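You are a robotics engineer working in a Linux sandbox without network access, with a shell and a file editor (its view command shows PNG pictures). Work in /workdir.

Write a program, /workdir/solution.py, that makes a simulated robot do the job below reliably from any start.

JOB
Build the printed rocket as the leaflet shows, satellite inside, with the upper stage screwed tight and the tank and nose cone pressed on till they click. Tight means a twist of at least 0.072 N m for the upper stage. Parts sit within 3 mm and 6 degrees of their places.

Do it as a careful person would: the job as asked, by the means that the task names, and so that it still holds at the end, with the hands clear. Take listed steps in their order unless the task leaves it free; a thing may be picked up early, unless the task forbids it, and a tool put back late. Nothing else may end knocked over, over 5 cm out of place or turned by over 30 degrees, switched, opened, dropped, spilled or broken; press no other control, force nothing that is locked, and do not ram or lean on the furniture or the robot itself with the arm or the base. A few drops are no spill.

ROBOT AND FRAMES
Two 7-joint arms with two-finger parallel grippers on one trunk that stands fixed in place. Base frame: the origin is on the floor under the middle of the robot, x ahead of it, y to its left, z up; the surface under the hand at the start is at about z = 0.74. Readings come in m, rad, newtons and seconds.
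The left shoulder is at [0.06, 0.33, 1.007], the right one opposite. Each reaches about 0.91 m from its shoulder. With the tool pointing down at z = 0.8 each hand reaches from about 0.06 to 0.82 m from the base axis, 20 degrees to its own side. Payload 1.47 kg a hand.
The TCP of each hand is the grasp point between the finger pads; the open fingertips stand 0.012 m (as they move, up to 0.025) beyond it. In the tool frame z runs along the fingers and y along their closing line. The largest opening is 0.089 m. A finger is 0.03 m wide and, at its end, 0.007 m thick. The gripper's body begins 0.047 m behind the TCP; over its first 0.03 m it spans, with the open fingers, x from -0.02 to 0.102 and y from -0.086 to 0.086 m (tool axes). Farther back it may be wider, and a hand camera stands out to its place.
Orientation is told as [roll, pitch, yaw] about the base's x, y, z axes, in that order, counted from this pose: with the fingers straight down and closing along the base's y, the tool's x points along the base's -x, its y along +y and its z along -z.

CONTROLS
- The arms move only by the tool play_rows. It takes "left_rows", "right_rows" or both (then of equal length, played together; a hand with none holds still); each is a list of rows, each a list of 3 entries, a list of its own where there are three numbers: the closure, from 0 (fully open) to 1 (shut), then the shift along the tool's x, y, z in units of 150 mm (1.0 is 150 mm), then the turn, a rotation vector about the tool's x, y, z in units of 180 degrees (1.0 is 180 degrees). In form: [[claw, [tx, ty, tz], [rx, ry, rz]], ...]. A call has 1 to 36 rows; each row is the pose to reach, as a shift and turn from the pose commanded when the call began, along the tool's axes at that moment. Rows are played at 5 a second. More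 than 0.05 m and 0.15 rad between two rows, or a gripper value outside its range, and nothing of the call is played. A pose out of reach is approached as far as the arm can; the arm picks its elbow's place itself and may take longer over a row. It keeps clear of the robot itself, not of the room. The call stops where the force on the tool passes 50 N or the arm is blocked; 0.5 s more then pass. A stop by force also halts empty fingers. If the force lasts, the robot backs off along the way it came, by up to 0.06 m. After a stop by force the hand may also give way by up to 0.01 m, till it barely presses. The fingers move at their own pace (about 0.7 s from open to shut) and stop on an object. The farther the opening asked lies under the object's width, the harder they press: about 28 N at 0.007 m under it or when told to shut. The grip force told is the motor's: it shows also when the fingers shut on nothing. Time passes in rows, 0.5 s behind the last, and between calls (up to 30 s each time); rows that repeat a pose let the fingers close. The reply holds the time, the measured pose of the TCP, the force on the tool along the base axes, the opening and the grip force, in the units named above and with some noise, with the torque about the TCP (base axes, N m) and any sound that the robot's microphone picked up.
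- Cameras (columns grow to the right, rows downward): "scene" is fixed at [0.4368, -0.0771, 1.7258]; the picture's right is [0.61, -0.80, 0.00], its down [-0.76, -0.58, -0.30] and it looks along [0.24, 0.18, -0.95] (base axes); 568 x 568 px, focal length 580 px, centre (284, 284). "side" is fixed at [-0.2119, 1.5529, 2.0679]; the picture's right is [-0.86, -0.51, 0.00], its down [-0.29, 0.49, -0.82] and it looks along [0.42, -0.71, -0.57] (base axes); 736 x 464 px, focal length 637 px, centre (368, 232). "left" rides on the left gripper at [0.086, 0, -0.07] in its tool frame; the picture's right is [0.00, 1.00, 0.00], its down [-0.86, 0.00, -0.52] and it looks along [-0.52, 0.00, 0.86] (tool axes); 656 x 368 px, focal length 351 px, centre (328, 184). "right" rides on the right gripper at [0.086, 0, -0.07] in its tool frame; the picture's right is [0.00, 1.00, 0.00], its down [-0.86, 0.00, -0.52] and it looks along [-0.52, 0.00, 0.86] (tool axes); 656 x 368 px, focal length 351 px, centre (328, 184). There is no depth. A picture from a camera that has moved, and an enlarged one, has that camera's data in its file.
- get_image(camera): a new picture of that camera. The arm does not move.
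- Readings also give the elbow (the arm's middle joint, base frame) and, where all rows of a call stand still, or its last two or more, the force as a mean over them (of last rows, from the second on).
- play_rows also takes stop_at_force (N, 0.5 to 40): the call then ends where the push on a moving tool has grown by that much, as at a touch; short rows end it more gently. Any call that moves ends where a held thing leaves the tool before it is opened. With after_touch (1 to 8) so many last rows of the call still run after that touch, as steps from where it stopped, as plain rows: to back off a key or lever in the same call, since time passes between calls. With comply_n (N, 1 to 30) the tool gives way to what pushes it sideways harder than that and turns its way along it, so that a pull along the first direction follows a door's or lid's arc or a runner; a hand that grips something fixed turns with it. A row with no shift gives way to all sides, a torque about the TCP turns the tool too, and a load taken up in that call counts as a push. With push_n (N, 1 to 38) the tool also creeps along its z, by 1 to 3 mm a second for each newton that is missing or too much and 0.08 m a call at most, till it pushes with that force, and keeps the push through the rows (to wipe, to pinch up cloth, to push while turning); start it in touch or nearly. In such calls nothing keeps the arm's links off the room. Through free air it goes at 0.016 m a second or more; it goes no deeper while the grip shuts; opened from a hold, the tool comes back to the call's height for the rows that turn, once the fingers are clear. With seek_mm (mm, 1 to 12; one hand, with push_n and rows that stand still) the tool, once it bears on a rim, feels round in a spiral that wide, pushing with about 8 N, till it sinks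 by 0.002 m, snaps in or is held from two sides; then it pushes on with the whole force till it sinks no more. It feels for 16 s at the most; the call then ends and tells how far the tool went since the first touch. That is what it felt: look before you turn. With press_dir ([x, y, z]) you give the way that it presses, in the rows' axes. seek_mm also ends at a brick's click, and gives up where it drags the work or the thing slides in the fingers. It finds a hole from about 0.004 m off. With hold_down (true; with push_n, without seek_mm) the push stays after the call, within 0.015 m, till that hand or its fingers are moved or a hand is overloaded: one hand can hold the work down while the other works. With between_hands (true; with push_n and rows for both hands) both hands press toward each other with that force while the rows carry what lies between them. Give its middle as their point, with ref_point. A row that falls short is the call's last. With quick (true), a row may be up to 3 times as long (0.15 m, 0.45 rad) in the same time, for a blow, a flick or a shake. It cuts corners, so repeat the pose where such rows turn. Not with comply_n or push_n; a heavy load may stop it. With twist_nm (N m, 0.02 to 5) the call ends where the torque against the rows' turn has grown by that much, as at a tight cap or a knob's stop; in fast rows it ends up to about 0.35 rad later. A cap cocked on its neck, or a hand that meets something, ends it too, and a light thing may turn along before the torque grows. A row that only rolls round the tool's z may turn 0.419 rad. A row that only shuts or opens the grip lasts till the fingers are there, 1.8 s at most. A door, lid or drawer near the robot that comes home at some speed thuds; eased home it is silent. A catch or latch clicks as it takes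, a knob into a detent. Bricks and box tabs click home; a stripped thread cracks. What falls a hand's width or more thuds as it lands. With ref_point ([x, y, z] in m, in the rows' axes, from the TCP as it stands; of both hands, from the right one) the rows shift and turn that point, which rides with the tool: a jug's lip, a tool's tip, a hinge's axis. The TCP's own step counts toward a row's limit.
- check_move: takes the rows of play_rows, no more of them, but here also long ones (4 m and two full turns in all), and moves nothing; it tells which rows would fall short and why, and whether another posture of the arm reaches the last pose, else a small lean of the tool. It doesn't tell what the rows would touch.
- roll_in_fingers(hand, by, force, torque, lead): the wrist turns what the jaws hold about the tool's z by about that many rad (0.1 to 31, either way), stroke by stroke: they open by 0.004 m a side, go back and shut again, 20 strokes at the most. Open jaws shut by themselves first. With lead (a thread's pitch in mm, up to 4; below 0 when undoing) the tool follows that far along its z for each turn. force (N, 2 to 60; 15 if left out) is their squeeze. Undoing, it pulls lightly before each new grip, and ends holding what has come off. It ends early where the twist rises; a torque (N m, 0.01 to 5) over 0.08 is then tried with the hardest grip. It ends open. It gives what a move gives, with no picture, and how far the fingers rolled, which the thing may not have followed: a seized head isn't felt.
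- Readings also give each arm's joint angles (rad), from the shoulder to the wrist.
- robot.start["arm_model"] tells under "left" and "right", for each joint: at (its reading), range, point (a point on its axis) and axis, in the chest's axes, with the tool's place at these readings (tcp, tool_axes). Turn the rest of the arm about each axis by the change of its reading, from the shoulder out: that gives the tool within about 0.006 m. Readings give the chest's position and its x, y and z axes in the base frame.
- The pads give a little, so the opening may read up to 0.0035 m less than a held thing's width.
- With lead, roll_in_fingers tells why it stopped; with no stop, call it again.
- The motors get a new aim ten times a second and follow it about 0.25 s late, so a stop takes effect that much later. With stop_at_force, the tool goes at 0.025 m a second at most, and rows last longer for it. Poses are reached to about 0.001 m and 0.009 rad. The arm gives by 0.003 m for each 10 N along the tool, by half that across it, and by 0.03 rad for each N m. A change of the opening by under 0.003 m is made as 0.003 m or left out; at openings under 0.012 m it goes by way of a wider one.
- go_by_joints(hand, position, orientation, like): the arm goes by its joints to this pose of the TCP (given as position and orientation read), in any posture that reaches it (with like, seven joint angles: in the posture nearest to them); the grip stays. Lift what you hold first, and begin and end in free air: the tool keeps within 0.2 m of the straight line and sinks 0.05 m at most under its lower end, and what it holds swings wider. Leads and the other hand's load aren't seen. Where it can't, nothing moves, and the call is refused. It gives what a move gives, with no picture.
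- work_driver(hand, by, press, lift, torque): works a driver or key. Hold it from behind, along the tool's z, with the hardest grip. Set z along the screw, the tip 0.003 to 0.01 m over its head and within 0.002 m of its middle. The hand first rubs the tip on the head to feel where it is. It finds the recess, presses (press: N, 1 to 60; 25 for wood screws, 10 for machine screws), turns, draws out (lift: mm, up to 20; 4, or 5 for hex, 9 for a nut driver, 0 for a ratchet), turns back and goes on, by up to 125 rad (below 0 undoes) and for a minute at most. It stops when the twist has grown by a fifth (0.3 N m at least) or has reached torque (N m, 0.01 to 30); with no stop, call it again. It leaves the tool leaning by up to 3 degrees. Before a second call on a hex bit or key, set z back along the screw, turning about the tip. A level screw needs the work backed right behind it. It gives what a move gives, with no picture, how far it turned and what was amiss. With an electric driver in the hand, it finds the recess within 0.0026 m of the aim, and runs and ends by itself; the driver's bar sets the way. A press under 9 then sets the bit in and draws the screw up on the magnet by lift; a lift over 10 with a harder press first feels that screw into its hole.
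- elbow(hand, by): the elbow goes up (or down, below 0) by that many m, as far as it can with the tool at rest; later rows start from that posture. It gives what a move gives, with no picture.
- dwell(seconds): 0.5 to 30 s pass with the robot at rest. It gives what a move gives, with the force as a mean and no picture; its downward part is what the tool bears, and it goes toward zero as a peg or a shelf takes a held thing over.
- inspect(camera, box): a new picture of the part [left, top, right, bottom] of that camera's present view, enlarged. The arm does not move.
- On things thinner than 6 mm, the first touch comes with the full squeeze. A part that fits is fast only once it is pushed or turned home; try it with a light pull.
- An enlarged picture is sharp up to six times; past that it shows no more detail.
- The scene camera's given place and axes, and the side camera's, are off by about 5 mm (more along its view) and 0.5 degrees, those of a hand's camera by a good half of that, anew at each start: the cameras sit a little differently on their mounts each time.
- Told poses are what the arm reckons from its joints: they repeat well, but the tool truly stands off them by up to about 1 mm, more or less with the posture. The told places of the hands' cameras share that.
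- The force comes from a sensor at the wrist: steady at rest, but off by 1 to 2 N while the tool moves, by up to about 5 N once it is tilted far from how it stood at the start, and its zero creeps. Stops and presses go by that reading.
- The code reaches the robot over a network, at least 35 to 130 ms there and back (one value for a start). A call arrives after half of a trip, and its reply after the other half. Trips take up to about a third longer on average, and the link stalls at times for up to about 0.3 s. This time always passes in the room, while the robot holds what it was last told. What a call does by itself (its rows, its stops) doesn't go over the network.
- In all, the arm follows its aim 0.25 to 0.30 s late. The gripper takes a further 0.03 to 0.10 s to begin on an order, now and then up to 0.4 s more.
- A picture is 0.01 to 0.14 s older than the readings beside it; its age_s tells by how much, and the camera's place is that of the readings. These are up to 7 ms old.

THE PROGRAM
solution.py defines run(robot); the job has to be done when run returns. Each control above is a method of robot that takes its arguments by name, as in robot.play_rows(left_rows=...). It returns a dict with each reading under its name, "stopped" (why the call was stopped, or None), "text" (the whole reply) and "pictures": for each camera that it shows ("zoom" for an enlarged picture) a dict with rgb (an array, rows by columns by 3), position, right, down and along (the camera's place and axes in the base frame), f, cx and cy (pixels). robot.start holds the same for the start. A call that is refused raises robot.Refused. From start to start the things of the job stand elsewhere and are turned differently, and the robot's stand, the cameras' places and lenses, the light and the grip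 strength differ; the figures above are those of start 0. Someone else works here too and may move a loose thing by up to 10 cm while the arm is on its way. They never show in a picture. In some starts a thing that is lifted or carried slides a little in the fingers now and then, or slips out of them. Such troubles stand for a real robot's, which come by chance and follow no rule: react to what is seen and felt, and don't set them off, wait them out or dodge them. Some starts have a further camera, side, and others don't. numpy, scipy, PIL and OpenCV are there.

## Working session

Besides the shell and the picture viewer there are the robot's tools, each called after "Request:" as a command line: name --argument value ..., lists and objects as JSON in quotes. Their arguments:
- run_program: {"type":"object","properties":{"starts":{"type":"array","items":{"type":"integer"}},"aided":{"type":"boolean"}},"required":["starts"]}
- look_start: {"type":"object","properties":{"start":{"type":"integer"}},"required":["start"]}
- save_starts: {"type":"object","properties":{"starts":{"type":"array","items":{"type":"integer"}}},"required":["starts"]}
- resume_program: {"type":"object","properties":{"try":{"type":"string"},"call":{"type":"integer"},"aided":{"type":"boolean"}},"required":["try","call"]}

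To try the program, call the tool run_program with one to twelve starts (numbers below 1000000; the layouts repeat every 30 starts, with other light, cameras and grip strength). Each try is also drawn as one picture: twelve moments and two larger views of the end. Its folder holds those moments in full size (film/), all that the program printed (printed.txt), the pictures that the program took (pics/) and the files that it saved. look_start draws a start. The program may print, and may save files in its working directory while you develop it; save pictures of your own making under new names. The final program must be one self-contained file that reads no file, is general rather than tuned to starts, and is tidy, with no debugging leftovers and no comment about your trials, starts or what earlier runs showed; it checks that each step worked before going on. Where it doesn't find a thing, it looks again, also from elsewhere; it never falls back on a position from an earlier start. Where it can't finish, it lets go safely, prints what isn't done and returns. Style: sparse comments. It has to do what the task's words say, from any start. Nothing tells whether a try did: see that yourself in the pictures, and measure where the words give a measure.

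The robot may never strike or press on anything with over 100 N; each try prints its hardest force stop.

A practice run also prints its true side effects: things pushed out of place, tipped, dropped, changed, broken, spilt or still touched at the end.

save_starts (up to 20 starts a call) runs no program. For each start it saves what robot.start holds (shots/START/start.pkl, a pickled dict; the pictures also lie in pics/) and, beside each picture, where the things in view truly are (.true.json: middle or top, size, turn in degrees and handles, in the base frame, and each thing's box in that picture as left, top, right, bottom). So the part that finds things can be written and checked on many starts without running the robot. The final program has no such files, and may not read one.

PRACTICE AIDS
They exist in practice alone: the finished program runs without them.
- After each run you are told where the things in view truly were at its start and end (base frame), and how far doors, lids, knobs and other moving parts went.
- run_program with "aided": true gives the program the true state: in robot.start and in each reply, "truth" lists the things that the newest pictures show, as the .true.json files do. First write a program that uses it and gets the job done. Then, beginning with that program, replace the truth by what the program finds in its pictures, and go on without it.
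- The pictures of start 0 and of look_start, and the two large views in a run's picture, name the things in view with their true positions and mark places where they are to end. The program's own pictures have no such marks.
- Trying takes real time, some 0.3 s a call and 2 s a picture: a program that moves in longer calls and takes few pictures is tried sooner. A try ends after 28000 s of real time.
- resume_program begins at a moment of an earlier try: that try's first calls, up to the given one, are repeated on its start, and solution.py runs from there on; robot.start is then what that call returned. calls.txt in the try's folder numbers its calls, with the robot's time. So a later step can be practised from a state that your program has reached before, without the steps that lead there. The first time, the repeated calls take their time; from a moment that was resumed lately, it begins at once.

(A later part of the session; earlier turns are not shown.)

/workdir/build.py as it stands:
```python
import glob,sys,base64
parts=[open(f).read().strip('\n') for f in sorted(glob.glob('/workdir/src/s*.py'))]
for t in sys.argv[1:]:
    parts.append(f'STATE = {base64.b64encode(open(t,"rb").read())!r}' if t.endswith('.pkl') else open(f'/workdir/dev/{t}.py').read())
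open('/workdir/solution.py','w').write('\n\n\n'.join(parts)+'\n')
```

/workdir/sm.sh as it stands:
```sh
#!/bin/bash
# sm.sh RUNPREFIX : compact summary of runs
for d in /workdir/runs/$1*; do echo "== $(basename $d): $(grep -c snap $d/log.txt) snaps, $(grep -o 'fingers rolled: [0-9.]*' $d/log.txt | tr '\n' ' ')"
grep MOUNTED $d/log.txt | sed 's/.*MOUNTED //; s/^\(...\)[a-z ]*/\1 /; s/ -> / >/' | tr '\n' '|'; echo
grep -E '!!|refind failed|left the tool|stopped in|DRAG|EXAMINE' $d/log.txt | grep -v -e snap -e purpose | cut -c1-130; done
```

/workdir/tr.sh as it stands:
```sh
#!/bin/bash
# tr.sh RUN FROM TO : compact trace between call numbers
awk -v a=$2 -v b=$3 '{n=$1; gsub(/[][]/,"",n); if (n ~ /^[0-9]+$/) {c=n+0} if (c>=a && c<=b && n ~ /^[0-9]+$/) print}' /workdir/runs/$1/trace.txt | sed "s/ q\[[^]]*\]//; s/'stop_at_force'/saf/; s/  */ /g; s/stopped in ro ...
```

Request:
run_program --starts '[42,43,44,45,46,47,48,49,50,51,52,54]'

```text
start 42: the program ran to its end; ended at 571 s after 234 calls; force stops 0; side effects: none; picture: runs/044_start42/film.png
truly, at the start (base frame, m): rocket stand middle [0.554, -0.044, 0.783], turned 137.0 degrees; rocket fin middle [0.567, 0.222, 0.766], turned -91.0 degrees; rocket fin middle [0.651, 0.221, 0.766], turned -91.0 degrees; rocket fin middle [0.566, 0.132, 0.766], turned -91.0 degrees; rocket fin middle [0.65, 0.131, 0.766], turned -91.0 degrees; rocket booster middle [0.704, 0.224, 0.785], turned -1.0 degrees; rocket booster middle [0.703, 0.134, 0.785], turned -1.0 degrees; rocket collar middle [0.691, -0.313, 0.75], turned -90.0 degrees; model satellite middle [0.541, -0.265, 0.756], turned -90.0 degrees; fuel tank middle [0.673, -0.229, 0.768], turned -177.0 degrees; upper stage middle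 [0.613, -0.245, 0.764], turned 11.0 degrees; nose cone middle [0.641, -0.351, 0.762], turned 5.0 degrees; rocket section tray middle [0.625, -0.265, 0.747], turned -90.0 degrees; fin tray middle [0.628, 0.18, 0.748], turned -91.0 degrees
truly, at the end (base frame, m): rocket stand middle [0.393, 0.0, 0.783], turned -137.0 degrees; rocket fin middle [0.355, 0.001, 0.79], turned 178.0 degrees; rocket fin middle [0.432, 0.0, 0.79], turned -2.0 degrees; rocket fin middle [0.395, 0.039, 0.79], turned 88.0 degrees; rocket fin middle [0.392, -0.038, 0.79], turned -91.0 degrees; rocket booster middle [0.372, -0.02, 0.839], turned -137.0 degrees; rocket booster middle [0.415, 0.021, 0.839], turned 43.0 degrees; rocket collar middle [0.394, 0.0, 0.88], turned 37.0 degrees; model satellite middle [0.393, 0.001, 0.93], turned -80.0 degrees; fuel tank middle [0.393, 0.0, 0.856], turned -137.0 degrees; upper stage middle [0.393, 0.0, 0.906], turned 68.0 degrees; nose cone middle [0.393, 0.0, 0.948], turned 135.0 degrees
The rocket is built.

start 43: the program ran to its end; ended at 639 s after 279 calls; force stops 0; side effects: none; picture: runs/044_start43/film.png
truly, at the start (base frame, m): rocket stand middle [0.552, -0.057, 0.783], turned -10.0 degrees; rocket fin middle [0.563, 0.216, 0.766], turned -90.0 degrees; rocket fin middle [0.647, 0.216, 0.766], turned -90.0 degrees; rocket fin middle [0.563, 0.126, 0.766], turned -90.0 degrees; rocket fin middle [0.647, 0.126, 0.766], turned -90.0 degrees; rocket booster middle [0.7, 0.22, 0.785], turned 0.0 degrees; rocket booster middle [0.7, 0.13, 0.785], turned 0.0 degrees; rocket collar middle [0.691, -0.313, 0.75], turned -90.0 degrees; model satellite middle [0.541, -0.265, 0.756], turned -90.0 degrees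; fuel tank middle [0.675, -0.233, 0.768], turned 77.0 degrees; upper stage middle [0.605, -0.213, 0.764], turned -90.0 degrees; nose cone middle [0.551, -0.331, 0.762], turned -173.0 degrees; rocket section tray middle [0.625, -0.265, 0.747], turned -90.0 degrees; fin tray middle [0.625, 0.175, 0.748], turned -90.0 degrees; teal t-shirt middle [0.757, -0.602, 0.788], its own corners (two of the hem, then the upper outer ends) [[0.663, -0.611, 0.747], [0.767, -0.584, 0.746], [0.676, -0.732, 0.756], [0.688, -0.543, 0.745]], the middle of its top edge [0.867, -0.635, 0.749], 12% lying open; rocket leaflet middle [0.861, -0.074, 0.873], turned -89.0 degrees
truly, at the end (base frame, m): rocket stand middle [0.392, 0.0, 0.783], turned 43.0 degrees; rocket fin middle [0.353, 0.002, 0.79], turned 178.0 degrees; rocket fin middle [0.43, -0.001, 0.79], turned -2.0 degrees; rocket fin middle [0.393, 0.039, 0.79], turned 88.0 degrees; rocket fin middle [0.39, -0.038, 0.79], turned -92.0 degrees; rocket booster middle [0.369, -0.019, 0.839], turned -138.0 degrees; rocket booster middle [0.414, 0.02, 0.839], turned 42.0 degrees; rocket collar middle [0.392, 0.001, 0.88], turned -22.0 degrees; model satellite middle [0.392, 0.001, 0.93], turned -50.0 degrees; fuel tank middle [0.392, 0.0, 0.856], turned -138.0 degrees; upper stage middle [0.392, 0.0, 0.906], turned -50.0 degrees; nose cone middle [0.392, 0.0, 0.948], turned 156.0 degrees
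Setback: the stand is no longer where it was.
Setback: the collar slipped out of the fingers.
Setback: the collar slipped out of the fingers.
Setback: the collar slipped out of the fingers.
The rocket is built.

start 44: the program ran to its end; ended at 625 s after 251 calls; force stops 0; side effects: none; picture: runs/044_start44/film.png
truly, at the start (base frame, m): rocket stand middle [0.651, 0.062, 0.783], turned -60.0 degrees; rocket fin middle [0.563, 0.317, 0.766], turned -90.0 degrees; rocket fin middle [0.647, 0.317, 0.766], turned -90.0 degrees; rocket fin middle [0.563, 0.227, 0.766], turned -90.0 degrees; rocket fin middle [0.647, 0.227, 0.766], turned -90.0 degrees; rocket booster middle [0.7, 0.32, 0.785], turned 0.0 degrees; rocket booster middle [0.7, 0.23, 0.785], turned 0.0 degrees; rocket collar middle [0.699, -0.228, 0.75], turned -132.0 degrees; model satellite middle [0.547, -0.168, 0.756], turned -87.0 degrees; fuel tank middle [0.69, -0.113, 0.786], turned -82.0 degrees; upper stage middle [0.566, -0.118, 0.764], turned 162.0 degrees; nose cone middle [0.602, -0.19, 0.762], turned -106.0 degrees; fin tray middle [0.625, 0.275, 0.748], turned -90.0 degrees; rocket section tray middle [0.631, -0.164, 0.747], turned -87.0 degrees
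truly, at the end (base frame, m): rocket stand middle [0.394, 0.0, 0.783], turned -137.0 degrees; rocket fin middle [0.392, -0.039, 0.79], turned -92.0 degrees; rocket fin middle [0.432, -0.002, 0.79], turned -2.0 degrees; rocket fin middle [0.395, 0.038, 0.79], turned 88.0 degrees; rocket fin middle [0.355, 0.002, 0.79], turned 178.0 degrees; rocket booster middle [0.371, -0.02, 0.839], turned -139.0 degrees; rocket booster middle [0.416, 0.019, 0.839], turned 41.0 degrees; rocket collar middle [0.394, 0.0, 0.88], turned -6.0 degrees; model satellite middle [0.394, -0.001, 0.93], turned -55.0 degrees; fuel tank middle [0.394, 0.0, 0.856], turned -139.0 degrees; upper stage middle [0.394, 0.0, 0.906], turned -176.0 degrees; nose cone middle [0.394, 0.0, 0.948], turned 137.0 degrees; fin tray middle [0.625, 0.275, 0.748], turned -90.0 degrees
Setback: the stand is no longer where it was.
The rocket is built.

start 45: the program ran to its end; ended at 542 s after 230 calls; force stops 0; side effects: none; picture: runs/044_start45/film.png
truly, at the start (base frame, m): rocket stand middle [0.56, -0.041, 0.783], turned 163.0 degrees; rocket fin middle [0.563, 0.217, 0.766], turned -90.0 degrees; rocket fin middle [0.647, 0.217, 0.766], turned -90.0 degrees; rocket fin middle [0.563, 0.127, 0.766], turned -90.0 degrees; rocket fin middle [0.647, 0.127, 0.766], turned -90.0 degrees; rocket booster middle [0.7, 0.22, 0.785], turned 0.0 degrees; rocket booster middle [0.7, 0.13, 0.785], turned 0.0 degrees; rocket collar middle [0.691, -0.313, 0.75], turned -90.0 degrees; model satellite middle [0.541, -0.265, 0.756], turned -90.0 degrees; fuel tank middle [0.67, -0.237, 0.768], turned -156.0 degrees; upper stage middle [0.554, -0.212, 0.764], turned 73.0 degrees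; nose cone middle [0.605, -0.317, 0.773], turned -90.0 degrees; rocket section tray middle [0.625, -0.265, 0.747], turned -90.0 degrees; fin tray middle [0.625, 0.175, 0.748], turned -90.0 degrees
truly, at the end (base frame, m): rocket stand middle [0.387, -0.003, 0.783], turned -139.0 degrees; rocket fin middle [0.349, 0.0, 0.79], turned 176.0 degrees; rocket fin middle [0.426, -0.006, 0.79], turned -4.0 degrees; rocket fin middle [0.39, 0.036, 0.79], turned 86.0 degrees; rocket fin middle [0.384, -0.041, 0.79], turned -94.0 degrees; rocket booster middle [0.364, -0.022, 0.839], turned -140.0 degrees; rocket booster middle [0.41, 0.016, 0.839], turned 40.0 degrees; rocket collar middle [0.387, -0.003, 0.88], turned 54.0 degrees; model satellite middle [0.387, -0.003, 0.93], turned -66.0 degrees; fuel tank middle [0.387, -0.003, 0.856], turned -140.0 degrees; upper stage middle [0.387, -0.003, 0.906], turned 123.0 degrees; nose cone middle [0.387, -0.003, 0.948], turned -63.0 degrees
The rocket is built.

start 46: the program ran to its end; ended at 732 s after 318 calls; force stops 0; side effects: none; picture: runs/044_start46/film.png
truly, at the start (base frame, m): rocket stand middle [0.688, 0.032, 0.783], turned -92.0 degrees; rocket fin middle [0.613, 0.317, 0.766], turned -90.0 degrees; rocket fin middle [0.697, 0.317, 0.766], turned -90.0 degrees; rocket fin middle [0.613, 0.227, 0.766], turned -90.0 degrees; rocket fin middle [0.697, 0.227, 0.766], turned -90.0 degrees; rocket booster middle [0.75, 0.32, 0.785], turned 0.0 degrees; rocket booster middle [0.75, 0.23, 0.785], turned 0.0 degrees; rocket collar middle [0.741, -0.213, 0.75], turned -90.0 degrees; model satellite middle [0.591, -0.165, 0.756], turned -90.0 degrees; fuel tank middle [0.737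, -0.117, 0.786], turned -85.0 degrees; upper stage middle [0.674, -0.133, 0.764], turned -113.0 degrees; nose cone middle [0.63, -0.252, 0.762], turned 177.0 degrees
truly, at the end (base frame, m): rocket stand middle [0.441, -0.003, 0.783], turned -134.0 degrees; rocket fin middle [0.442, -0.041, 0.79], turned -89.0 degrees; rocket fin middle [0.48, -0.002, 0.79], turned 1.0 degrees; rocket fin middle [0.441, 0.036, 0.79], turned 91.0 degrees; rocket fin middle [0.402, -0.004, 0.79], turned -179.0 degrees; rocket booster middle [0.42, -0.024, 0.839], turned -135.0 degrees; rocket booster middle [0.462, 0.018, 0.839], turned 45.0 degrees; rocket collar middle [0.441, -0.003, 0.88], turned -64.0 degrees; model satellite middle [0.441, -0.002, 0.93], turned -77.0 degrees; fuel tank middle [0.441, -0.003, 0.856], turned 45.0 degrees; upper stage middle [0.441, -0.003, 0.906], turned -70.0 degrees; nose cone middle [0.441, -0.003, 0.948], turned -176.0 degrees
Setback: the nose cone has to be taken anew.
Setback: the nose cone has to be taken anew.
Setback: the nose cone has to be taken anew.
Setback: the nose cone has to be taken anew.
The rocket is built.

start 47: the program ran to its end; ended at 588 s after 246 calls; force stops 0; side effects: none; picture: runs/044_start47/film.png
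truly, at the start (base frame, m): rocket stand middle [0.575, -0.003, 0.783], turned 150.0 degrees; rocket fin middle [0.563, 0.266, 0.766], turned -90.0 degrees; rocket fin middle [0.647, 0.266, 0.766], turned -90.0 degrees; rocket fin middle [0.563, 0.176, 0.766], turned -90.0 degrees; rocket fin middle [0.647, 0.176, 0.766], turned -90.0 degrees; rocket booster middle [0.7, 0.27, 0.785], turned 0.0 degrees; rocket booster middle [0.7, 0.18, 0.785], turned 0.0 degrees; rocket collar middle [0.669, -0.262, 0.75], turned -172.0 degrees; model satellite middle [0.541, -0.215, 0.756], turned -90.0 degrees; fuel tank middle [0.677, -0.193, 0.768], turned -160.0 degrees; upper stage middle [0.605, -0.163, 0.764], turned -90.0 degrees; nose cone middle [0.605, -0.267, 0.773], turned -90.0 degrees; fin tray middle [0.625, 0.225, 0.748], turned -90.0 degrees; rocket section tray middle [0.625, -0.215, 0.747], turned -90.0 degrees
truly, at the end (base frame, m): rocket stand middle [0.388, -0.001, 0.783], turned -137.0 degrees; rocket fin middle [0.387, -0.04, 0.79], turned -92.0 degrees; rocket fin middle [0.427, -0.002, 0.79], turned -2.0 degrees; rocket fin middle [0.39, 0.038, 0.79], turned 88.0 degrees; rocket fin middle [0.35, 0.0, 0.79], turned 178.0 degrees; rocket booster middle [0.366, -0.021, 0.839], turned -138.0 degrees; rocket booster middle [0.411, 0.019, 0.839], turned 42.0 degrees; rocket collar middle [0.388, -0.001, 0.88], turned -105.0 degrees; model satellite middle [0.389, -0.001, 0.93], turned -70.0 degrees; fuel tank middle [0.388, -0.001, 0.856], turned -138.0 degrees; upper stage middle [0.388, -0.001, 0.906], turned -80.0 degrees; nose cone middle [0.388, -0.001, 0.948], turned -64.0 degrees
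Setback: the fin slipped out of the fingers.
The rocket is built.

start 48: the program ran to its end; ended at 552 s after 240 calls; force stops 0; side effects: none; picture: runs/044_start48/film.png
truly, at the start (base frame, m): rocket stand middle [0.676, 0.076, 0.783], turned -90.0 degrees; rocket fin middle [0.563, 0.317, 0.766], turned -90.0 degrees; rocket fin middle [0.647, 0.317, 0.766], turned -90.0 degrees; rocket fin middle [0.563, 0.227, 0.766], turned -90.0 degrees; rocket fin middle [0.647, 0.227, 0.766], turned -90.0 degrees; rocket booster middle [0.7, 0.32, 0.785], turned 0.0 degrees; rocket booster middle [0.7, 0.23, 0.785], turned 0.0 degrees; rocket collar middle [0.654, -0.243, 0.75], turned -65.0 degrees; model satellite middle [0.538, -0.161, 0.756], turned -91.0 degrees; fuel tank middle [0.699, -0.128, 0.768], turned -73.0 degrees; upper stage middle [0.603, -0.111, 0.764], turned -91.0 degrees; nose cone middle [0.611, -0.179, 0.762], turned -61.0 degrees; rocket section tray middle [0.622, -0.163, 0.747], turned -91.0 degrees
truly, at the end (base frame, m): rocket stand middle [0.392, 0.001, 0.783], turned -137.0 degrees; rocket fin middle [0.393, 0.04, 0.79], turned 88.0 degrees; rocket fin middle [0.353, 0.003, 0.79], turned 178.0 degrees; rocket fin middle [0.39, -0.037, 0.79], turned -92.0 degrees; rocket fin middle [0.43, 0.0, 0.79], turned -2.0 degrees; rocket booster middle [0.414, 0.021, 0.839], turned 42.0 degrees; rocket booster middle [0.369, -0.019, 0.839], turned -138.0 degrees; rocket collar middle [0.392, 0.002, 0.88], turned 35.0 degrees; model satellite middle [0.392, 0.002, 0.93], turned -42.0 degrees; fuel tank middle [0.392, 0.001, 0.856], turned -138.0 degrees; upper stage middle [0.392, 0.001, 0.906], turned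 -65.0 degrees; nose cone middle [0.392, 0.001, 0.948], turned -168.0 degrees; fin tray middle [0.623, 0.275, 0.748], turned -90.0 degrees
The rocket is built.

start 49: the program ran to its end; ended at 611 s after 265 calls; force stops 0; side effects: none; picture: runs/044_start49/film.png
truly, at the start (base frame, m): rocket stand middle [0.602, 0.103, 0.783], turned -20.0 degrees; rocket fin middle [0.563, 0.367, 0.766], turned -90.0 degrees; rocket fin middle [0.647, 0.367, 0.766], turned -90.0 degrees; rocket fin middle [0.563, 0.277, 0.766], turned -90.0 degrees; rocket fin middle [0.647, 0.277, 0.766], turned -90.0 degrees; rocket booster middle [0.7, 0.37, 0.785], turned 0.0 degrees; rocket booster middle [0.7, 0.28, 0.785], turned 0.0 degrees; rocket collar middle [0.691, -0.163, 0.75], turned -90.0 degrees; model satellite middle [0.541, -0.115, 0.756], turned -90.0 degrees; fuel tank middle [0.687, -0.067, 0.786], turned -85.0 degrees; upper stage middle [0.555, -0.067, 0.764], turned 28.0 degrees; nose cone middle [0.633, -0.161, 0.762], turned 103.0 degrees; fin tray middle [0.625, 0.325, 0.748], turned -90.0 degrees; rocket section tray middle [0.625, -0.115, 0.747], turned -90.0 degrees
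truly, at the end (base frame, m): rocket stand middle [0.394, -0.004, 0.783], turned -137.0 degrees; rocket fin middle [0.396, 0.035, 0.79], turned 88.0 degrees; rocket fin middle [0.356, -0.003, 0.79], turned 178.0 degrees; rocket fin middle [0.393, -0.042, 0.79], turned -92.0 degrees; rocket fin middle [0.433, -0.005, 0.79], turned -2.0 degrees; rocket booster middle [0.372, -0.024, 0.839], turned -138.0 degrees; rocket booster middle [0.416, 0.017, 0.839], turned 43.0 degrees; rocket collar middle [0.395, -0.004, 0.88], turned -155.0 degrees; model satellite middle [0.394, -0.004, 0.93], turned -82.0 degrees; fuel tank middle [0.394, -0.004, 0.856], turned 42.0 degrees; upper stage middle [0.394, -0.004, 0.906], turned 37.0 degrees; nose cone middle [0.394, -0.004, 0.948], turned 140.0 degrees; fin tray middle [0.625, 0.325, 0.748], turned -90.0 degrees
Setback: the booster slipped out of the fingers.
The rocket is built.

start 50: the program ran to its end; ended at 572 s after 237 calls; force stops 0; side effects: none; picture: runs/044_start50/film.png
truly, at the start (base frame, m): rocket stand middle [0.667, 0.045, 0.783], turned -74.0 degrees; rocket fin middle [0.563, 0.316, 0.766], turned -90.0 degrees; rocket fin middle [0.647, 0.316, 0.766], turned -90.0 degrees; rocket fin middle [0.563, 0.226, 0.766], turned -90.0 degrees; rocket fin middle [0.647, 0.226, 0.766], turned -90.0 degrees; rocket booster middle [0.7, 0.32, 0.785], turned 0.0 degrees; rocket booster middle [0.7, 0.23, 0.785], turned 0.0 degrees; rocket collar middle [0.69, -0.217, 0.75], turned -91.0 degrees; model satellite middle [0.541, -0.166, 0.756], turned -91.0 degrees; fuel tank middle [0.668, -0.14, 0.768], turned 127.0 degrees; upper stage middle [0.598, -0.136, 0.764], turned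 -88.0 degrees; nose cone middle [0.609, -0.209, 0.762], turned -45.0 degrees; rocket section tray middle [0.625, -0.168, 0.747], turned -91.0 degrees; fin tray middle [0.625, 0.275, 0.748], turned -90.0 degrees
truly, at the end (base frame, m): rocket stand middle [0.399, 0.001, 0.783], turned -133.0 degrees; rocket fin middle [0.399, 0.04, 0.79], turned 92.0 degrees; rocket fin middle [0.361, 0.0, 0.79], turned -178.0 degrees; rocket fin middle [0.401, -0.038, 0.79], turned -88.0 degrees; rocket fin middle [0.438, 0.002, 0.79], turned 2.0 degrees; rocket booster middle [0.42, 0.023, 0.839], turned 46.0 degrees; rocket booster middle [0.379, -0.021, 0.839], turned -134.0 degrees; rocket collar middle [0.4, 0.001, 0.88], turned -61.0 degrees; model satellite middle [0.399, 0.001, 0.93], turned -84.0 degrees; fuel tank middle [0.399, 0.001, 0.856], turned -134.0 degrees; upper stage middle [0.399, 0.001, 0.906], turned -73.0 degrees; nose cone middle [0.399, 0.001, 0.948], turned -178.0 degrees; fin tray middle [0.625, 0.275, 0.748], turned -90.0 degrees
The rocket is built.

start 51: the program ran to its end; ended at 589 s after 246 calls; force stops 0; side effects: none; picture: runs/044_start51/film.png
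truly, at the start (base frame, m): rocket stand middle [0.64, -0.042, 0.783], turned 29.0 degrees; rocket fin middle [0.616, 0.221, 0.766], turned -90.0 degrees; rocket fin middle [0.7, 0.22, 0.766], turned -90.0 degrees; rocket fin middle [0.616, 0.131, 0.766], turned -90.0 degrees; rocket fin middle [0.7, 0.13, 0.766], turned -90.0 degrees; rocket booster middle [0.753, 0.224, 0.785], turned 0.0 degrees; rocket booster middle [0.753, 0.134, 0.785], turned 0.0 degrees; rocket collar middle [0.746, -0.347, 0.75], turned -147.0 degrees; model satellite middle [0.591, -0.265, 0.756], turned -90.0 degrees; fuel tank middle [0.747, -0.246, 0.768], turned -42.0 degrees; upper stage middle [0.649, -0.244, 0.764], turned 35.0 degrees; nose cone middle [0.641, -0.34, 0.762], turned 128.0 degrees; fin tray middle [0.678, 0.179, 0.748], turned -90.0 degrees
truly, at the end (base frame, m): rocket stand middle [0.441, 0.001, 0.783], turned 44.0 degrees; rocket fin middle [0.402, 0.001, 0.79], turned 179.0 degrees; rocket fin middle [0.479, 0.001, 0.79], turned -1.0 degrees; rocket fin middle [0.441, 0.04, 0.79], turned 89.0 degrees; rocket fin middle [0.44, -0.037, 0.79], turned -91.0 degrees; rocket booster middle [0.419, -0.019, 0.839], turned -137.0 degrees; rocket booster middle [0.463, 0.022, 0.839], turned 43.0 degrees; rocket collar middle [0.441, 0.001, 0.88], turned -48.0 degrees; model satellite middle [0.441, 0.001, 0.93], turned -54.0 degrees; fuel tank middle [0.441, 0.001, 0.856], turned -137.0 degrees; upper stage middle [0.441, 0.001, 0.906], turned 29.0 degrees; nose cone middle [0.441, 0.001, 0.948], turned -149.0 degrees
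The rocket is built.

start 52: the program ran to its end; ended at 672 s after 292 calls; force stops 0; side effects: none; picture: runs/044_start52/film.png
truly, at the start (base frame, m): rocket stand middle [0.631, -0.049, 0.783], turned 159.0 degrees; rocket fin middle [0.563, 0.216, 0.766], turned -90.0 degrees; rocket fin middle [0.647, 0.216, 0.766], turned -90.0 degrees; rocket fin middle [0.563, 0.126, 0.766], turned -90.0 degrees; rocket fin middle [0.647, 0.126, 0.766], turned -90.0 degrees; rocket booster middle [0.7, 0.22, 0.785], turned 0.0 degrees; rocket booster middle [0.7, 0.13, 0.785], turned 0.0 degrees; rocket collar middle [0.664, -0.287, 0.75], turned -178.0 degrees; model satellite middle [0.541, -0.265, 0.756], turned -90.0 degrees; fuel tank middle [0.687, -0.217, 0.786], turned -85.0 degrees; upper stage middle [0.583, -0.217, 0.764], turned 172.0 degrees; nose cone middle [0.55, -0.318, 0.762], turned 146.0 degrees; rocket section tray middle [0.625, -0.265, 0.747], turned -90.0 degrees; fin tray middle [0.625, 0.175, 0.748], turned -90.0 degrees
truly, at the end (base frame, m): rocket stand middle [0.391, -0.001, 0.783], turned -142.0 degrees; rocket fin middle [0.353, 0.004, 0.79], turned 173.0 degrees; rocket fin middle [0.43, -0.005, 0.79], turned -7.0 degrees; rocket fin middle [0.396, 0.038, 0.79], turned 83.0 degrees; rocket fin middle [0.387, -0.039, 0.79], turned -96.0 degrees; rocket booster middle [0.368, -0.019, 0.839], turned -142.0 degrees; rocket booster middle [0.415, 0.017, 0.839], turned 37.0 degrees; rocket collar middle [0.391, -0.001, 0.88], turned -88.0 degrees; model satellite middle [0.391, -0.001, 0.93], turned -47.0 degrees; fuel tank middle [0.391, -0.001, 0.856], turned 37.0 degrees; upper stage middle [0.391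, -0.001, 0.906], turned -138.0 degrees; nose cone middle [0.391, -0.001, 0.948], turned 38.0 degrees
Setback: the collar slipped out of the fingers.
Setback: the collar slipped out of the fingers.
The rocket is built.

start 54: the program ran to its end; ended at 563 s after 228 calls; force stops 0; side effects: none; picture: runs/044_start54/film.png
truly, at the start (base frame, m): rocket stand middle [0.573, -0.003, 0.783], turned 20.0 degrees; rocket fin middle [0.563, 0.267, 0.766], turned -90.0 degrees; rocket fin middle [0.647, 0.267, 0.766], turned -90.0 degrees; rocket fin middle [0.563, 0.177, 0.766], turned -90.0 degrees; rocket fin middle [0.647, 0.177, 0.766], turned -90.0 degrees; rocket booster middle [0.7, 0.27, 0.785], turned 0.0 degrees; rocket booster middle [0.7, 0.18, 0.785], turned 0.0 degrees; rocket collar middle [0.689, -0.266, 0.75], turned -91.0 degrees; model satellite middle [0.54, -0.214, 0.756], turned -91.0 degrees; fuel tank middle [0.687, -0.169, 0.786], turned -86.0 degrees; upper stage middle [0.623, -0.189, 0.764], turned 78.0 degrees; nose cone middle [0.639, -0.275, 0.762], turned -23.0 degrees; fin tray middle [0.625, 0.225, 0.748], turned -90.0 degrees; rocket section tray middle [0.624, -0.216, 0.747], turned -91.0 degrees
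truly, at the end (base frame, m): rocket stand middle [0.393, -0.003, 0.783], turned 44.0 degrees; rocket fin middle [0.393, -0.042, 0.79], turned -91.0 degrees; rocket fin middle [0.432, -0.003, 0.79], turned -1.0 degrees; rocket fin middle [0.394, 0.036, 0.79], turned 89.0 degrees; rocket fin middle [0.354, -0.002, 0.79], turned 179.0 degrees; rocket booster middle [0.371, -0.023, 0.839], turned -137.0 degrees; rocket booster middle [0.415, 0.017, 0.839], turned 43.0 degrees; rocket collar middle [0.393, -0.003, 0.88], turned -56.0 degrees; model satellite middle [0.393, -0.003, 0.93], turned -17.0 degrees; fuel tank middle [0.393, -0.003, 0.856], turned 43.0 degrees; upper stage middle [0.393, -0.003, 0.906], turned 85.0 degrees; nose cone middle [0.393, -0.003, 0.948], turned -176.0 degrees
The rocket is built.
```

```bash
cd /workdir; python3 build.py; cp solution.py solution_v2.txt; ./sm.sh 044 | cut -c1-230
```

```text
== 044_start42: 2 snaps, fingers rolled: 12.619 
fin 1.1 >1.1|fin 0.5 >0.5|fin 0.7 >0.7|fin 0.9 >0.9|tan 0.4 >0.4|boo -0.6 >-0.6|boo -0.7 >-0.7|col 21.0 >-0.5|upp 5.7 >5.7|sat 1.3 >1.3|nos 0.9 >0.9|
== 044_start43: 2 snaps, fingers rolled: 12.2 
fin -0.1 >-0.1|fin -0.1 >-0.1|fin 1.3 >1.3|fin 0.5 >0.5|tan 1.2 >1.2|boo -0.7 >-0.7|boo -1.0 >-1.0|col 0.3 >0.3|upp 5.9 >5.9|sat 1.0 >1.0|nos 2.2 >2.2|
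[10 41s] refind failed stand
[10 41s] !! the stand is no longer where it was
[173 385s]     play_rows stopped in row 4 (right hand): the held thing left the tool; the commanded pose is now the measured one [
[173 385s] !! the collar slipped out of the fingers
[186 411s]     go_by_joints stopped (right hand): the held thing left the tool; the commanded pose is now the measured one ['heard
[186 411s] !! the collar slipped out of the fingers
[197 433s]     play_rows stopped in row 3 (right hand): the held thing left the tool; the commanded pose is now the measured one [
[197 433s] !! the collar slipped out of the fingers
== 044_start44: 2 snaps, fingers rolled: 12.619 
fin 1.3 >1.3|fin -0.4 >-0.4|fin 14.3 1.0 >1.0|fin 1.9 >1.9|tan 0.5 >0.5|boo -1.0 >-1.0|boo -0.2 >-0.2|col 0.7 >0.7|upp 6.7 >6.7|sat 7.1 >0.9|nos 2.2 >2.2|
[27 73s] refind failed stand
[27 73s] !! the stand is no longer where it was
== 044_start45: 2 snaps, fingers rolled: 12.636 
fin 0.1 >0.1|fin 0.4 >0.4|fin -0.2 >-0.2|fin 0.5 >0.5|tan 1.0 >1.0|boo -0.5 >-0.5|boo 0.0 >0.0|col 0.1 >0.1|upp 5.3 >5.3|sat 1.3 >1.3|nos 6.3 >0.5|
== 044_start46: 2 snaps, fingers rolled: 12.444 
fin 0.4 >0.4|fin 0.0 >0.0|fin 19.3 3.0 >3.0|fin 1.9 >1.9|tan 9.9 >1.9|boo -0.1 >-0.1|boo -0.3 >-0.3|col 0.2 >0.2|upp 5.3 >5.3|sat 1.1 >1.1|nos 0.7 >0.7|
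[214 524s] !! the nose cone has to be taken anew
[217 527s] refind failed nose cone
[223 533s] EXAMINE nose cone 0.61 [219, 221, 223] [ 440.8 -206.3  758.1] [ 440.4 -235.5  762.1][ 89.3  97.8 102.3]
[241 582s] !! the nose cone has to be taken anew
[259 615s] !! the nose cone has to be taken anew
[262 617s] refind failed nose cone
[268 623s] EXAMINE nose cone 0.61 [264, 266, 268] [ 443.9 -206.5  757.9] [ 444.2 -235.7  762.3][90.7 98.7 41.1]
[285 665s] !! the nose cone has to be taken anew
== 044_start47: 2 snaps, fingers rolled: 12.619 
fin 6.5 1.8 >1.8|fin 2.0 >2.0|fin -0.2 >-0.2|fin 2.0 1.9 >1.9|tan 1.3 >1.3|boo -0.7 >-0.7|boo -0.1 >-0.1|col 0.3 >0.3|upp 5.6 >5.6|sat 0.8 >0.8|nos 1.0 >1.0|
[75 164s]     play_rows stopped in row 6 (left hand): the held thing left the tool; the commanded pose is now the measured one []
[75 164s] !! the fin slipped out of the fingers
== 044_start48: 2 snaps, fingers rolled: 12.235 
fin -0.0 >-0.0|fin 1.2 >1.2|fin 43.5 >-0.3|fin 1.3 >1.3|tan 1.3 >1.3|boo -0.7 >-0.7|boo -0.9 >-0.9|col 0.6 >0.6|upp 6.0 >6.0|sat 0.4 >0.4|nos 1.9 >1.9|
[107 229s] !! go_by_joints was refused: it found no way there; nothing moved
== 044_start49: 2 snaps, fingers rolled: 12.2 
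fin 0.0 >0.0|fin 0.2 >0.2|fin 32.3 1.8 >1.8|fin 0.3 >0.3|tan 1.3 >1.3|boo -0.6 >-0.6|boo -1.3 >-1.3|col 0.7 >0.7|upp 6.1 >6.1|sat 0.8 >0.8|nos 0.6 >0.6|
[128 288s]     go_by_joints stopped (left hand): the held thing left the tool; the commanded pose is now the measured one ['heard:
[128 288s] !! the booster slipped out of the fingers
== 044_start50: 2 snaps, fingers rolled: 12.217 
fin -0.0 >-0.0|fin 0.1 >0.1|fin 34.6 1.7 >1.7|fin 0.5 >0.5|tan 0.7 >0.7|boo -0.3 >-0.3|boo -0.4 >-0.4|col 0.2 >0.2|upp 6.2 >6.2|sat 0.8 >0.8|nos 0.3 >0.3|
== 044_start51: 2 snaps, fingers rolled: 12.601 
fin 0.6 >0.6|fin -0.3 >-0.3|fin 0.8 >0.8|fin 0.7 >0.7|tan 8.1 >1.1|boo -0.1 >-0.1|boo -0.2 >-0.2|col -0.5 >-0.5|upp 6.0 >6.0|sat 1.2 >1.2|nos 1.6 >1.6|
[103 231s] !! go_by_joints was refused: it found no way there; nothing moved
[176 395s] refind failed nose cone
[193 486s] refind failed nose cone
[208 512s] refind failed nose cone
[214 518s] EXAMINE nose cone 0.63 [210, 212, 214] [ 640.3 -341.6  762.2] [ 665.5 -330.8  772.9][-156.7  111.3 -131.4]
== 044_start52: 2 snaps, fingers rolled: 12.723 
fin 1.9 >1.9|fin -0.2 >-0.2|fin -0.1 >-0.1|fin 0.4 >0.4|tan 8.0 >0.8|boo -0.5 >-0.5|boo -3.1 >-3.1|col 20.9 >-0.5|upp 6.2 >6.2|sat 1.2 >1.2|nos 1.5 >1.5|
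[162 359s]     go_by_joints stopped (right hand): the held thing left the tool; the commanded pose is now the measured one ['heard
[162 359s] !! the collar slipped out of the fingers
[170 375s] refind failed collar
[176 381s] EXAMINE collar 0.77 [172, 174, 176] [534.8 -80.1 746.3] [534.8 -80.1 740.3][  0.2   0.  135.9]
[183 404s]     go_by_joints stopped (right hand): the held thing left the tool; the commanded pose is now the measured one ['heard
[183 404s] !! the collar slipped out of the fingers
[201 434s] !! go_by_joints was refused: it found no way there; nothing moved
== 044_start54: 2 snaps, fingers rolled: 12.2 
fin 0.6 >0.6|fin 1.4 >1.4|fin 0.1 >0.1|fin 0.2 >0.2|tan 8.7 >0.9|boo -0.7 >-0.7|boo -1.1 >-1.1|col 0.2 >0.2|upp 5.6 >5.6|sat 0.8 >0.8|nos 6.8 >0.7|
[152 341s] refind failed nose cone
```

```bash
cd /workdir; ./tr.sh 044_start46 188 262 170 | grep -v " go_b\| play" | cut -c1-200; ls runs/044_start46/s*.pkl | tr '\n' ' '
```

```text
[192] load satellite 0.76 slid [ 0.28 0.45 -0.13] [-0.05 1.45 -0. ]
[192] rocket 0.71 moved [ 0.3 -0. 0.2][-0. -0. -0.3]
[193] before [ 0.5 0.1 11.4][ 0.2 0.2 -0.1]
[194] felt True [ 0.1 -0.1 1.1][ 0.2 0.2 -0.1] F [-0.5 0.6 0.7]
[197] rocket 0.67 moved [-0.2 0.4 -0. ][0. 0. 0.3]
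[200] refind nose cone 0.67 moved [-0.15 0.22 -0. ] 0.5 [ 651. -239.6 772.7][-147.2 111.3 -0.5]
[200] grip nose cone [ 651. -239.6 772.7][-147.2 111.3 -0.5] G [-14.7 0. 5.5][ 0. 66. 0.] 52
[204] load nose cone 0.76 slid [-0. -0.18 0.09] [-0.02 -0.68 -0.05]
[206] load nose cone 0.64 slid [-0.36 0.4 0.38] [-0.1 0.28 -0.23]
[217] refind nose cone False
[226] grip nose cone [ 440.8 -234.1 761.4][ 89.7 98.8 102.4] G [ 2.7 15.4 8.4][-100. 77. 0.] 52
[231] load nose cone 0.62 slid [-0.35 0.68 -0.67] [0.03 2.73 0.14]
[233] load nose cone 0.58 slid [-0.47 -0.25 -0.21] [-0.03 -0.46 -0.12]
[244] refind nose cone 0.64 moved [ 0.39 -1.47 -0.13] 5.6 [ 441.1 -228.6 766.5][ 89.7 110.6 95.1]
[244] grip nose cone [ 441.1 -228.6 766.5][ 89.7 110.6 95.1] G [ 2.6 14.5 5.5][-100. 66. 0.] 52
[249] load nose cone 0.74 slid [-0.28 0.33 -1.46] [ 0.2 -0.25 0.45]
[251] load nose cone 0.67 slid [-1.3 -0.79 1.07] [-0.14 1.4 -0.3 ]
[262] refind nose cone False
runs/044_start46/s036.pkl runs/044_start46/s049.pkl runs/044_start46/s064.pkl runs/044_start46/s086.pkl runs/044_start46/s102.pkl runs/044_start46/s120.pkl runs/044_start46/s135.pkl runs/044_start46/s149.pkl runs/044_start46/s165.pkl runs/044_start46/s181.pkl runs/044_start46/s197.pkl runs/044_start46/s203.pkl runs/044_start46/s214.pkl runs/044_start46/s230.pkl runs/044_start46/s241.pkl runs/044_start46/s248.pkl runs/044_start46/s259.pkl runs/044_start46/s274.pkl runs/044_start46/s285.pkl runs/044_start46/s292.pkl 
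```

```bash
cd /workdir; ./tr.sh 044_start43 166 210 150; ./tr.sh 044_start52 156 163 150
```

```text
 166 373.0 l play [361.6 -26.3 944. ][ 0.5 -0.1 -135. ] w31.4 F[-0.2 0.6 0.4] 
 167 375.2 l go_b [ 329. 450.1 1030.3][ 0. 0. -68.7] w31.4 F[-0.2 0.6 0. ] 
 168 376.0 r play [ 330.2 -449.8 1029.8][-0.1 0. 68.6] w59.9 F[ 0.1 -0.1 0.9] 
 169 378.4 r go_b [ 691.3 -312.5 807.8][-0. -0.1 48.7] w59.9 F[-0.1 -0.5 0.9] 
[170] refind collar 0.70 moved [-0.22 0.45 -0.54] 0.2 [ 690.7 -312.6 743.7][-0. 0.1 -1.1]
[170] grip collar [ 690.7 -312.6 743.7][-0. 0.1 -1.1] G [ 0. 0. 23.8][-180. 0. -130.] 60
 171 382.3 r play {saf: 5} [ 690.6 -313. 767.1][ 0.1 0. 48.7] w59.9 F[ 0.3 -0.1 1. ] 
 172 383.8 r play [ 690.7 -313.1 767.8][ 0. 0. 48.7] w45.9 F[ 0. -0.1 1.3] 
 173 385.0 r play {saf: 8} [ 690.7 -312.6 785.3][-0. -0.1 48.7] w39.6 F[0.5 0. 1.2] STOP 4 the held thing left the tool; the commanded pose is now the
 174 387.4 r go_b [ 329.9 -450.3 1029.9][ 0.1 0. 68.6] w39.6 F[ 0.2 -0.3 0.9] 
 178 395.2 r play [ 330.4 -449.9 1030.2][ 0.2 0.1 68.6] w60.3 F[ 0.2 -0.4 1. ] 
 179 398.3 r go_b [ 692.8 -311.5 807.3][ 0.1 0.1 46.7] w60.3 F[0.3 0.1 1.1] 
[180] refind collar 0.69 moved [-2.91 -0.77 0.24] 1.5 [ 690.1 -312.4 743.9][-0. 0.1 -2. ]
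[180] grip collar [ 690.1 -312.4 743.9][-0. 0.1 -2. ] G [ 0. 0. 23.8][-180. 0. -130.] 60
 181 401.0 r play [ 690. -313.1 807.5][ 0.1 0. 48. ] w60.3 F[0.1 0.1 0.9] 
 182 403.3 r play {saf: 5} [ 690.2 -312.8 767.2][ 0.1 0.1 48. ] w60.3 F[ 0.4 -0.2 1. ] 
 183 404.9 r play [ 690.3 -312.8 767.6][ 0.1 0.1 48. ] w45.9 F[0.2 0. 1.3] 
 184 406.4 r play {saf: 8} [ 690.4 -312.7 787.8][ 0.1 0.1 48. ] w45.9 F[ 0.3 -0.2 0.7] 
 185 409.8 r play [ 691. -312.2 908.2][ 0.1 0.1 48. ] w45.9 F[0.1 0.1 0.9] 
 186 411.2 r go_b [ 654.5 -225.4 916.7][ 0.3 -0.3 75.7] w39.6 F[-0.6 0.9 0.1] stopped the held thing left the tool; the commanded pose is now the meas
 187 413.4 r go_b [ 330.1 -450.3 1029.4][ 0. -0.1 68.7] w39.6 F[ 0.4 -0.2 0.6] 
 190 418.2 r play [ 330.1 -450.1 1029.7][ 0.1 0. 68.7] w60.3 F[ 0.1 -0.1 1. ] 
 191 421.3 r go_b [ 651.7 -213.8 807.8][ 0.3 0.7 151.4] w60.3 F[ 0.2 -0.2 0.9] 
[192] refind collar 0.74 moved [-2.74 -0.86 1.41] 2.0 [ 649.4 -215.4 744.2][ 0. 0.1 -0.2]
[192] refind upper stage 0.59 moved [-1.14 -1.25 -3.94] 2.1 [ 602.5 -211.4 743.8][0.1 0. 3.6]
[192] grip collar [ 649.4 -215.4 744.2][ 0. 0.1 -0.2] G [ 0. 0. 23.8][180. 0. -20.] 60
 193 424.3 r play [ 649.1 -215.7 807.6][ -0.1 -0.2 160. ] w60.3 F[ 0.2 -0.3 0.8] 
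 194 426.4 r play {saf: 5} [ 649.5 -215.4 768.1][ -0.1 -0.2 159.9] w60.3 F[ 0.1 -0.1 1. ] 
 195 428.7 r play [ 649.7 -215.3 768.4][ -0.2 -0.2 159.9] w45.5 F[-0.2 -0.2 3.1] 
 196 431.3 r play {saf: 8} [ 649.3 -215.6 817.4][ -0.2 -0.2 159.9] w45.5 F[ 0. -0.3 0.8] 
 197 433.0 r play [ 649.6 -215.3 906.9][ -0.2 -0.2 159.9] w38.9 F[ 0.2 -0.2 1. ] STOP 3 the held thing left the tool; the commanded pose is now the ['
 198 435.3 r go_b [ 329.7 -450.6 1030. ][-0.2 0. 68.7] w38.9 F[ 0.3 -0.4 0.8] 
 201 440.6 r play [ 330.1 -450.4 1030. ][-0.2 0. 68.8] w59.6 F[ 0.1 -0.3 0.8] 
 202 442.9 r go_b [ 650.2 -222.8 808. ][ 0.2 0.3 160.9] w59.6 F[-0.1 0.3 0.5] 
[203] refind collar 0.73 moved [-2.53 -1.09 -0.3 ] 0.7 [ 647.6 -224.6 744.1][0. 0.1 1.4]
[203] refind upper stage 0.65 moved [-1.82 -1.25 -3.46] 0.7 [ 602.1 -211.5 743.7][0.1 0.1 1.6]
[203] grip collar [ 647.6 -224.6 744.1][0. 0.1 1.4] G [ 0. 0. 23.8][180. 0. -20.] 60
 204 445.6 r play [ 647.6 -224.6 807.9][ -0.2 0.1 161.4] w59.6 F[ 0.2 -0.2 0.9] 
 205 448.0 r play {saf: 5} [ 647.8 -224.9 768.3][ 0.1 -0.4 161.4] w59.6 F[ 0.1 -0.3 0.7] 
 206 449.2 r play [ 647.9 -224.9 768.3][ 0.1 -0.4 161.4] w45.9 F[ 0.2 -0.3 1. ] 
 207 451.8 r play {saf: 8} [ 647.2 -225. 818. ][ 0.1 -0.4 161.4] w45.5 F[ 0.2 -0.2 0.8] 
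 208 454.0 r play [ 646.8 -225. 938.4][ 0.1 -0.5 161.4] w45.5 F[ 0.3 -0.2 0.5] 
 209 456.2 r go_b [392.5 1.2 937.9][ 0.1 -0.7 -136.2] w45.5 F[ 0.2 -0.3 0.8] 
 210 457.0 r play [392.6 1.2 932.6][ 0.4 -0.3 -135.7] w45.5 F[ 0.3 -0.1 0.6] 
[156] refind collar 0.74 moved [ 0.74 2.59 -0.1 ] 2.3 [ 663.8 -285.8 744. ][-0. 0. 0.9]
[156] grip collar [ 663.8 -285.8 744. ][-0. 0. 0.9] G [ 0. 0. 23.8][-180. 0. -110.] 60
 157 350.0 r play [ 663.8 -285.6 807.3][ 0.2 -0.1 70.9] w60.0 F[-0.8 -0.5 0.1] 
 158 352.2 r play {saf: 5} [ 663.6 -285.8 768.4][-0.1 0.1 70.8] w59.7 F[-0.4 -0.5 -0.1] 
 159 353.5 r play [ 663.6 -285.7 768.5][-0.1 0.1 70.8] w45.6 F[-0.7 -0.7 0. ] 
 160 355.0 r play {saf: 8} [ 663.8 -285.6 788.2][-0.2 0.1 70.8] w45.6 F[-0.4 -0.5 0. ] 
 161 357.7 r play [ 663.4 -286.1 908.7][-0.1 0.1 70.8] w45.6 F[-0.2 -0.4 -0.1] 
 162 359.4 r go_b [542.8 -98.2 927.5][ -0.3 -0.4 129.9] w40.9 F[-2.9 1. 0.5] stopped the held thing left the tool; the commanded pose is now the measu
 163 362.1 r go_b [ 330.9 -449.9 1029.9][ 0.2 0. 68.8] w40.9 F[-0.8 -0.3 0. ] 
```

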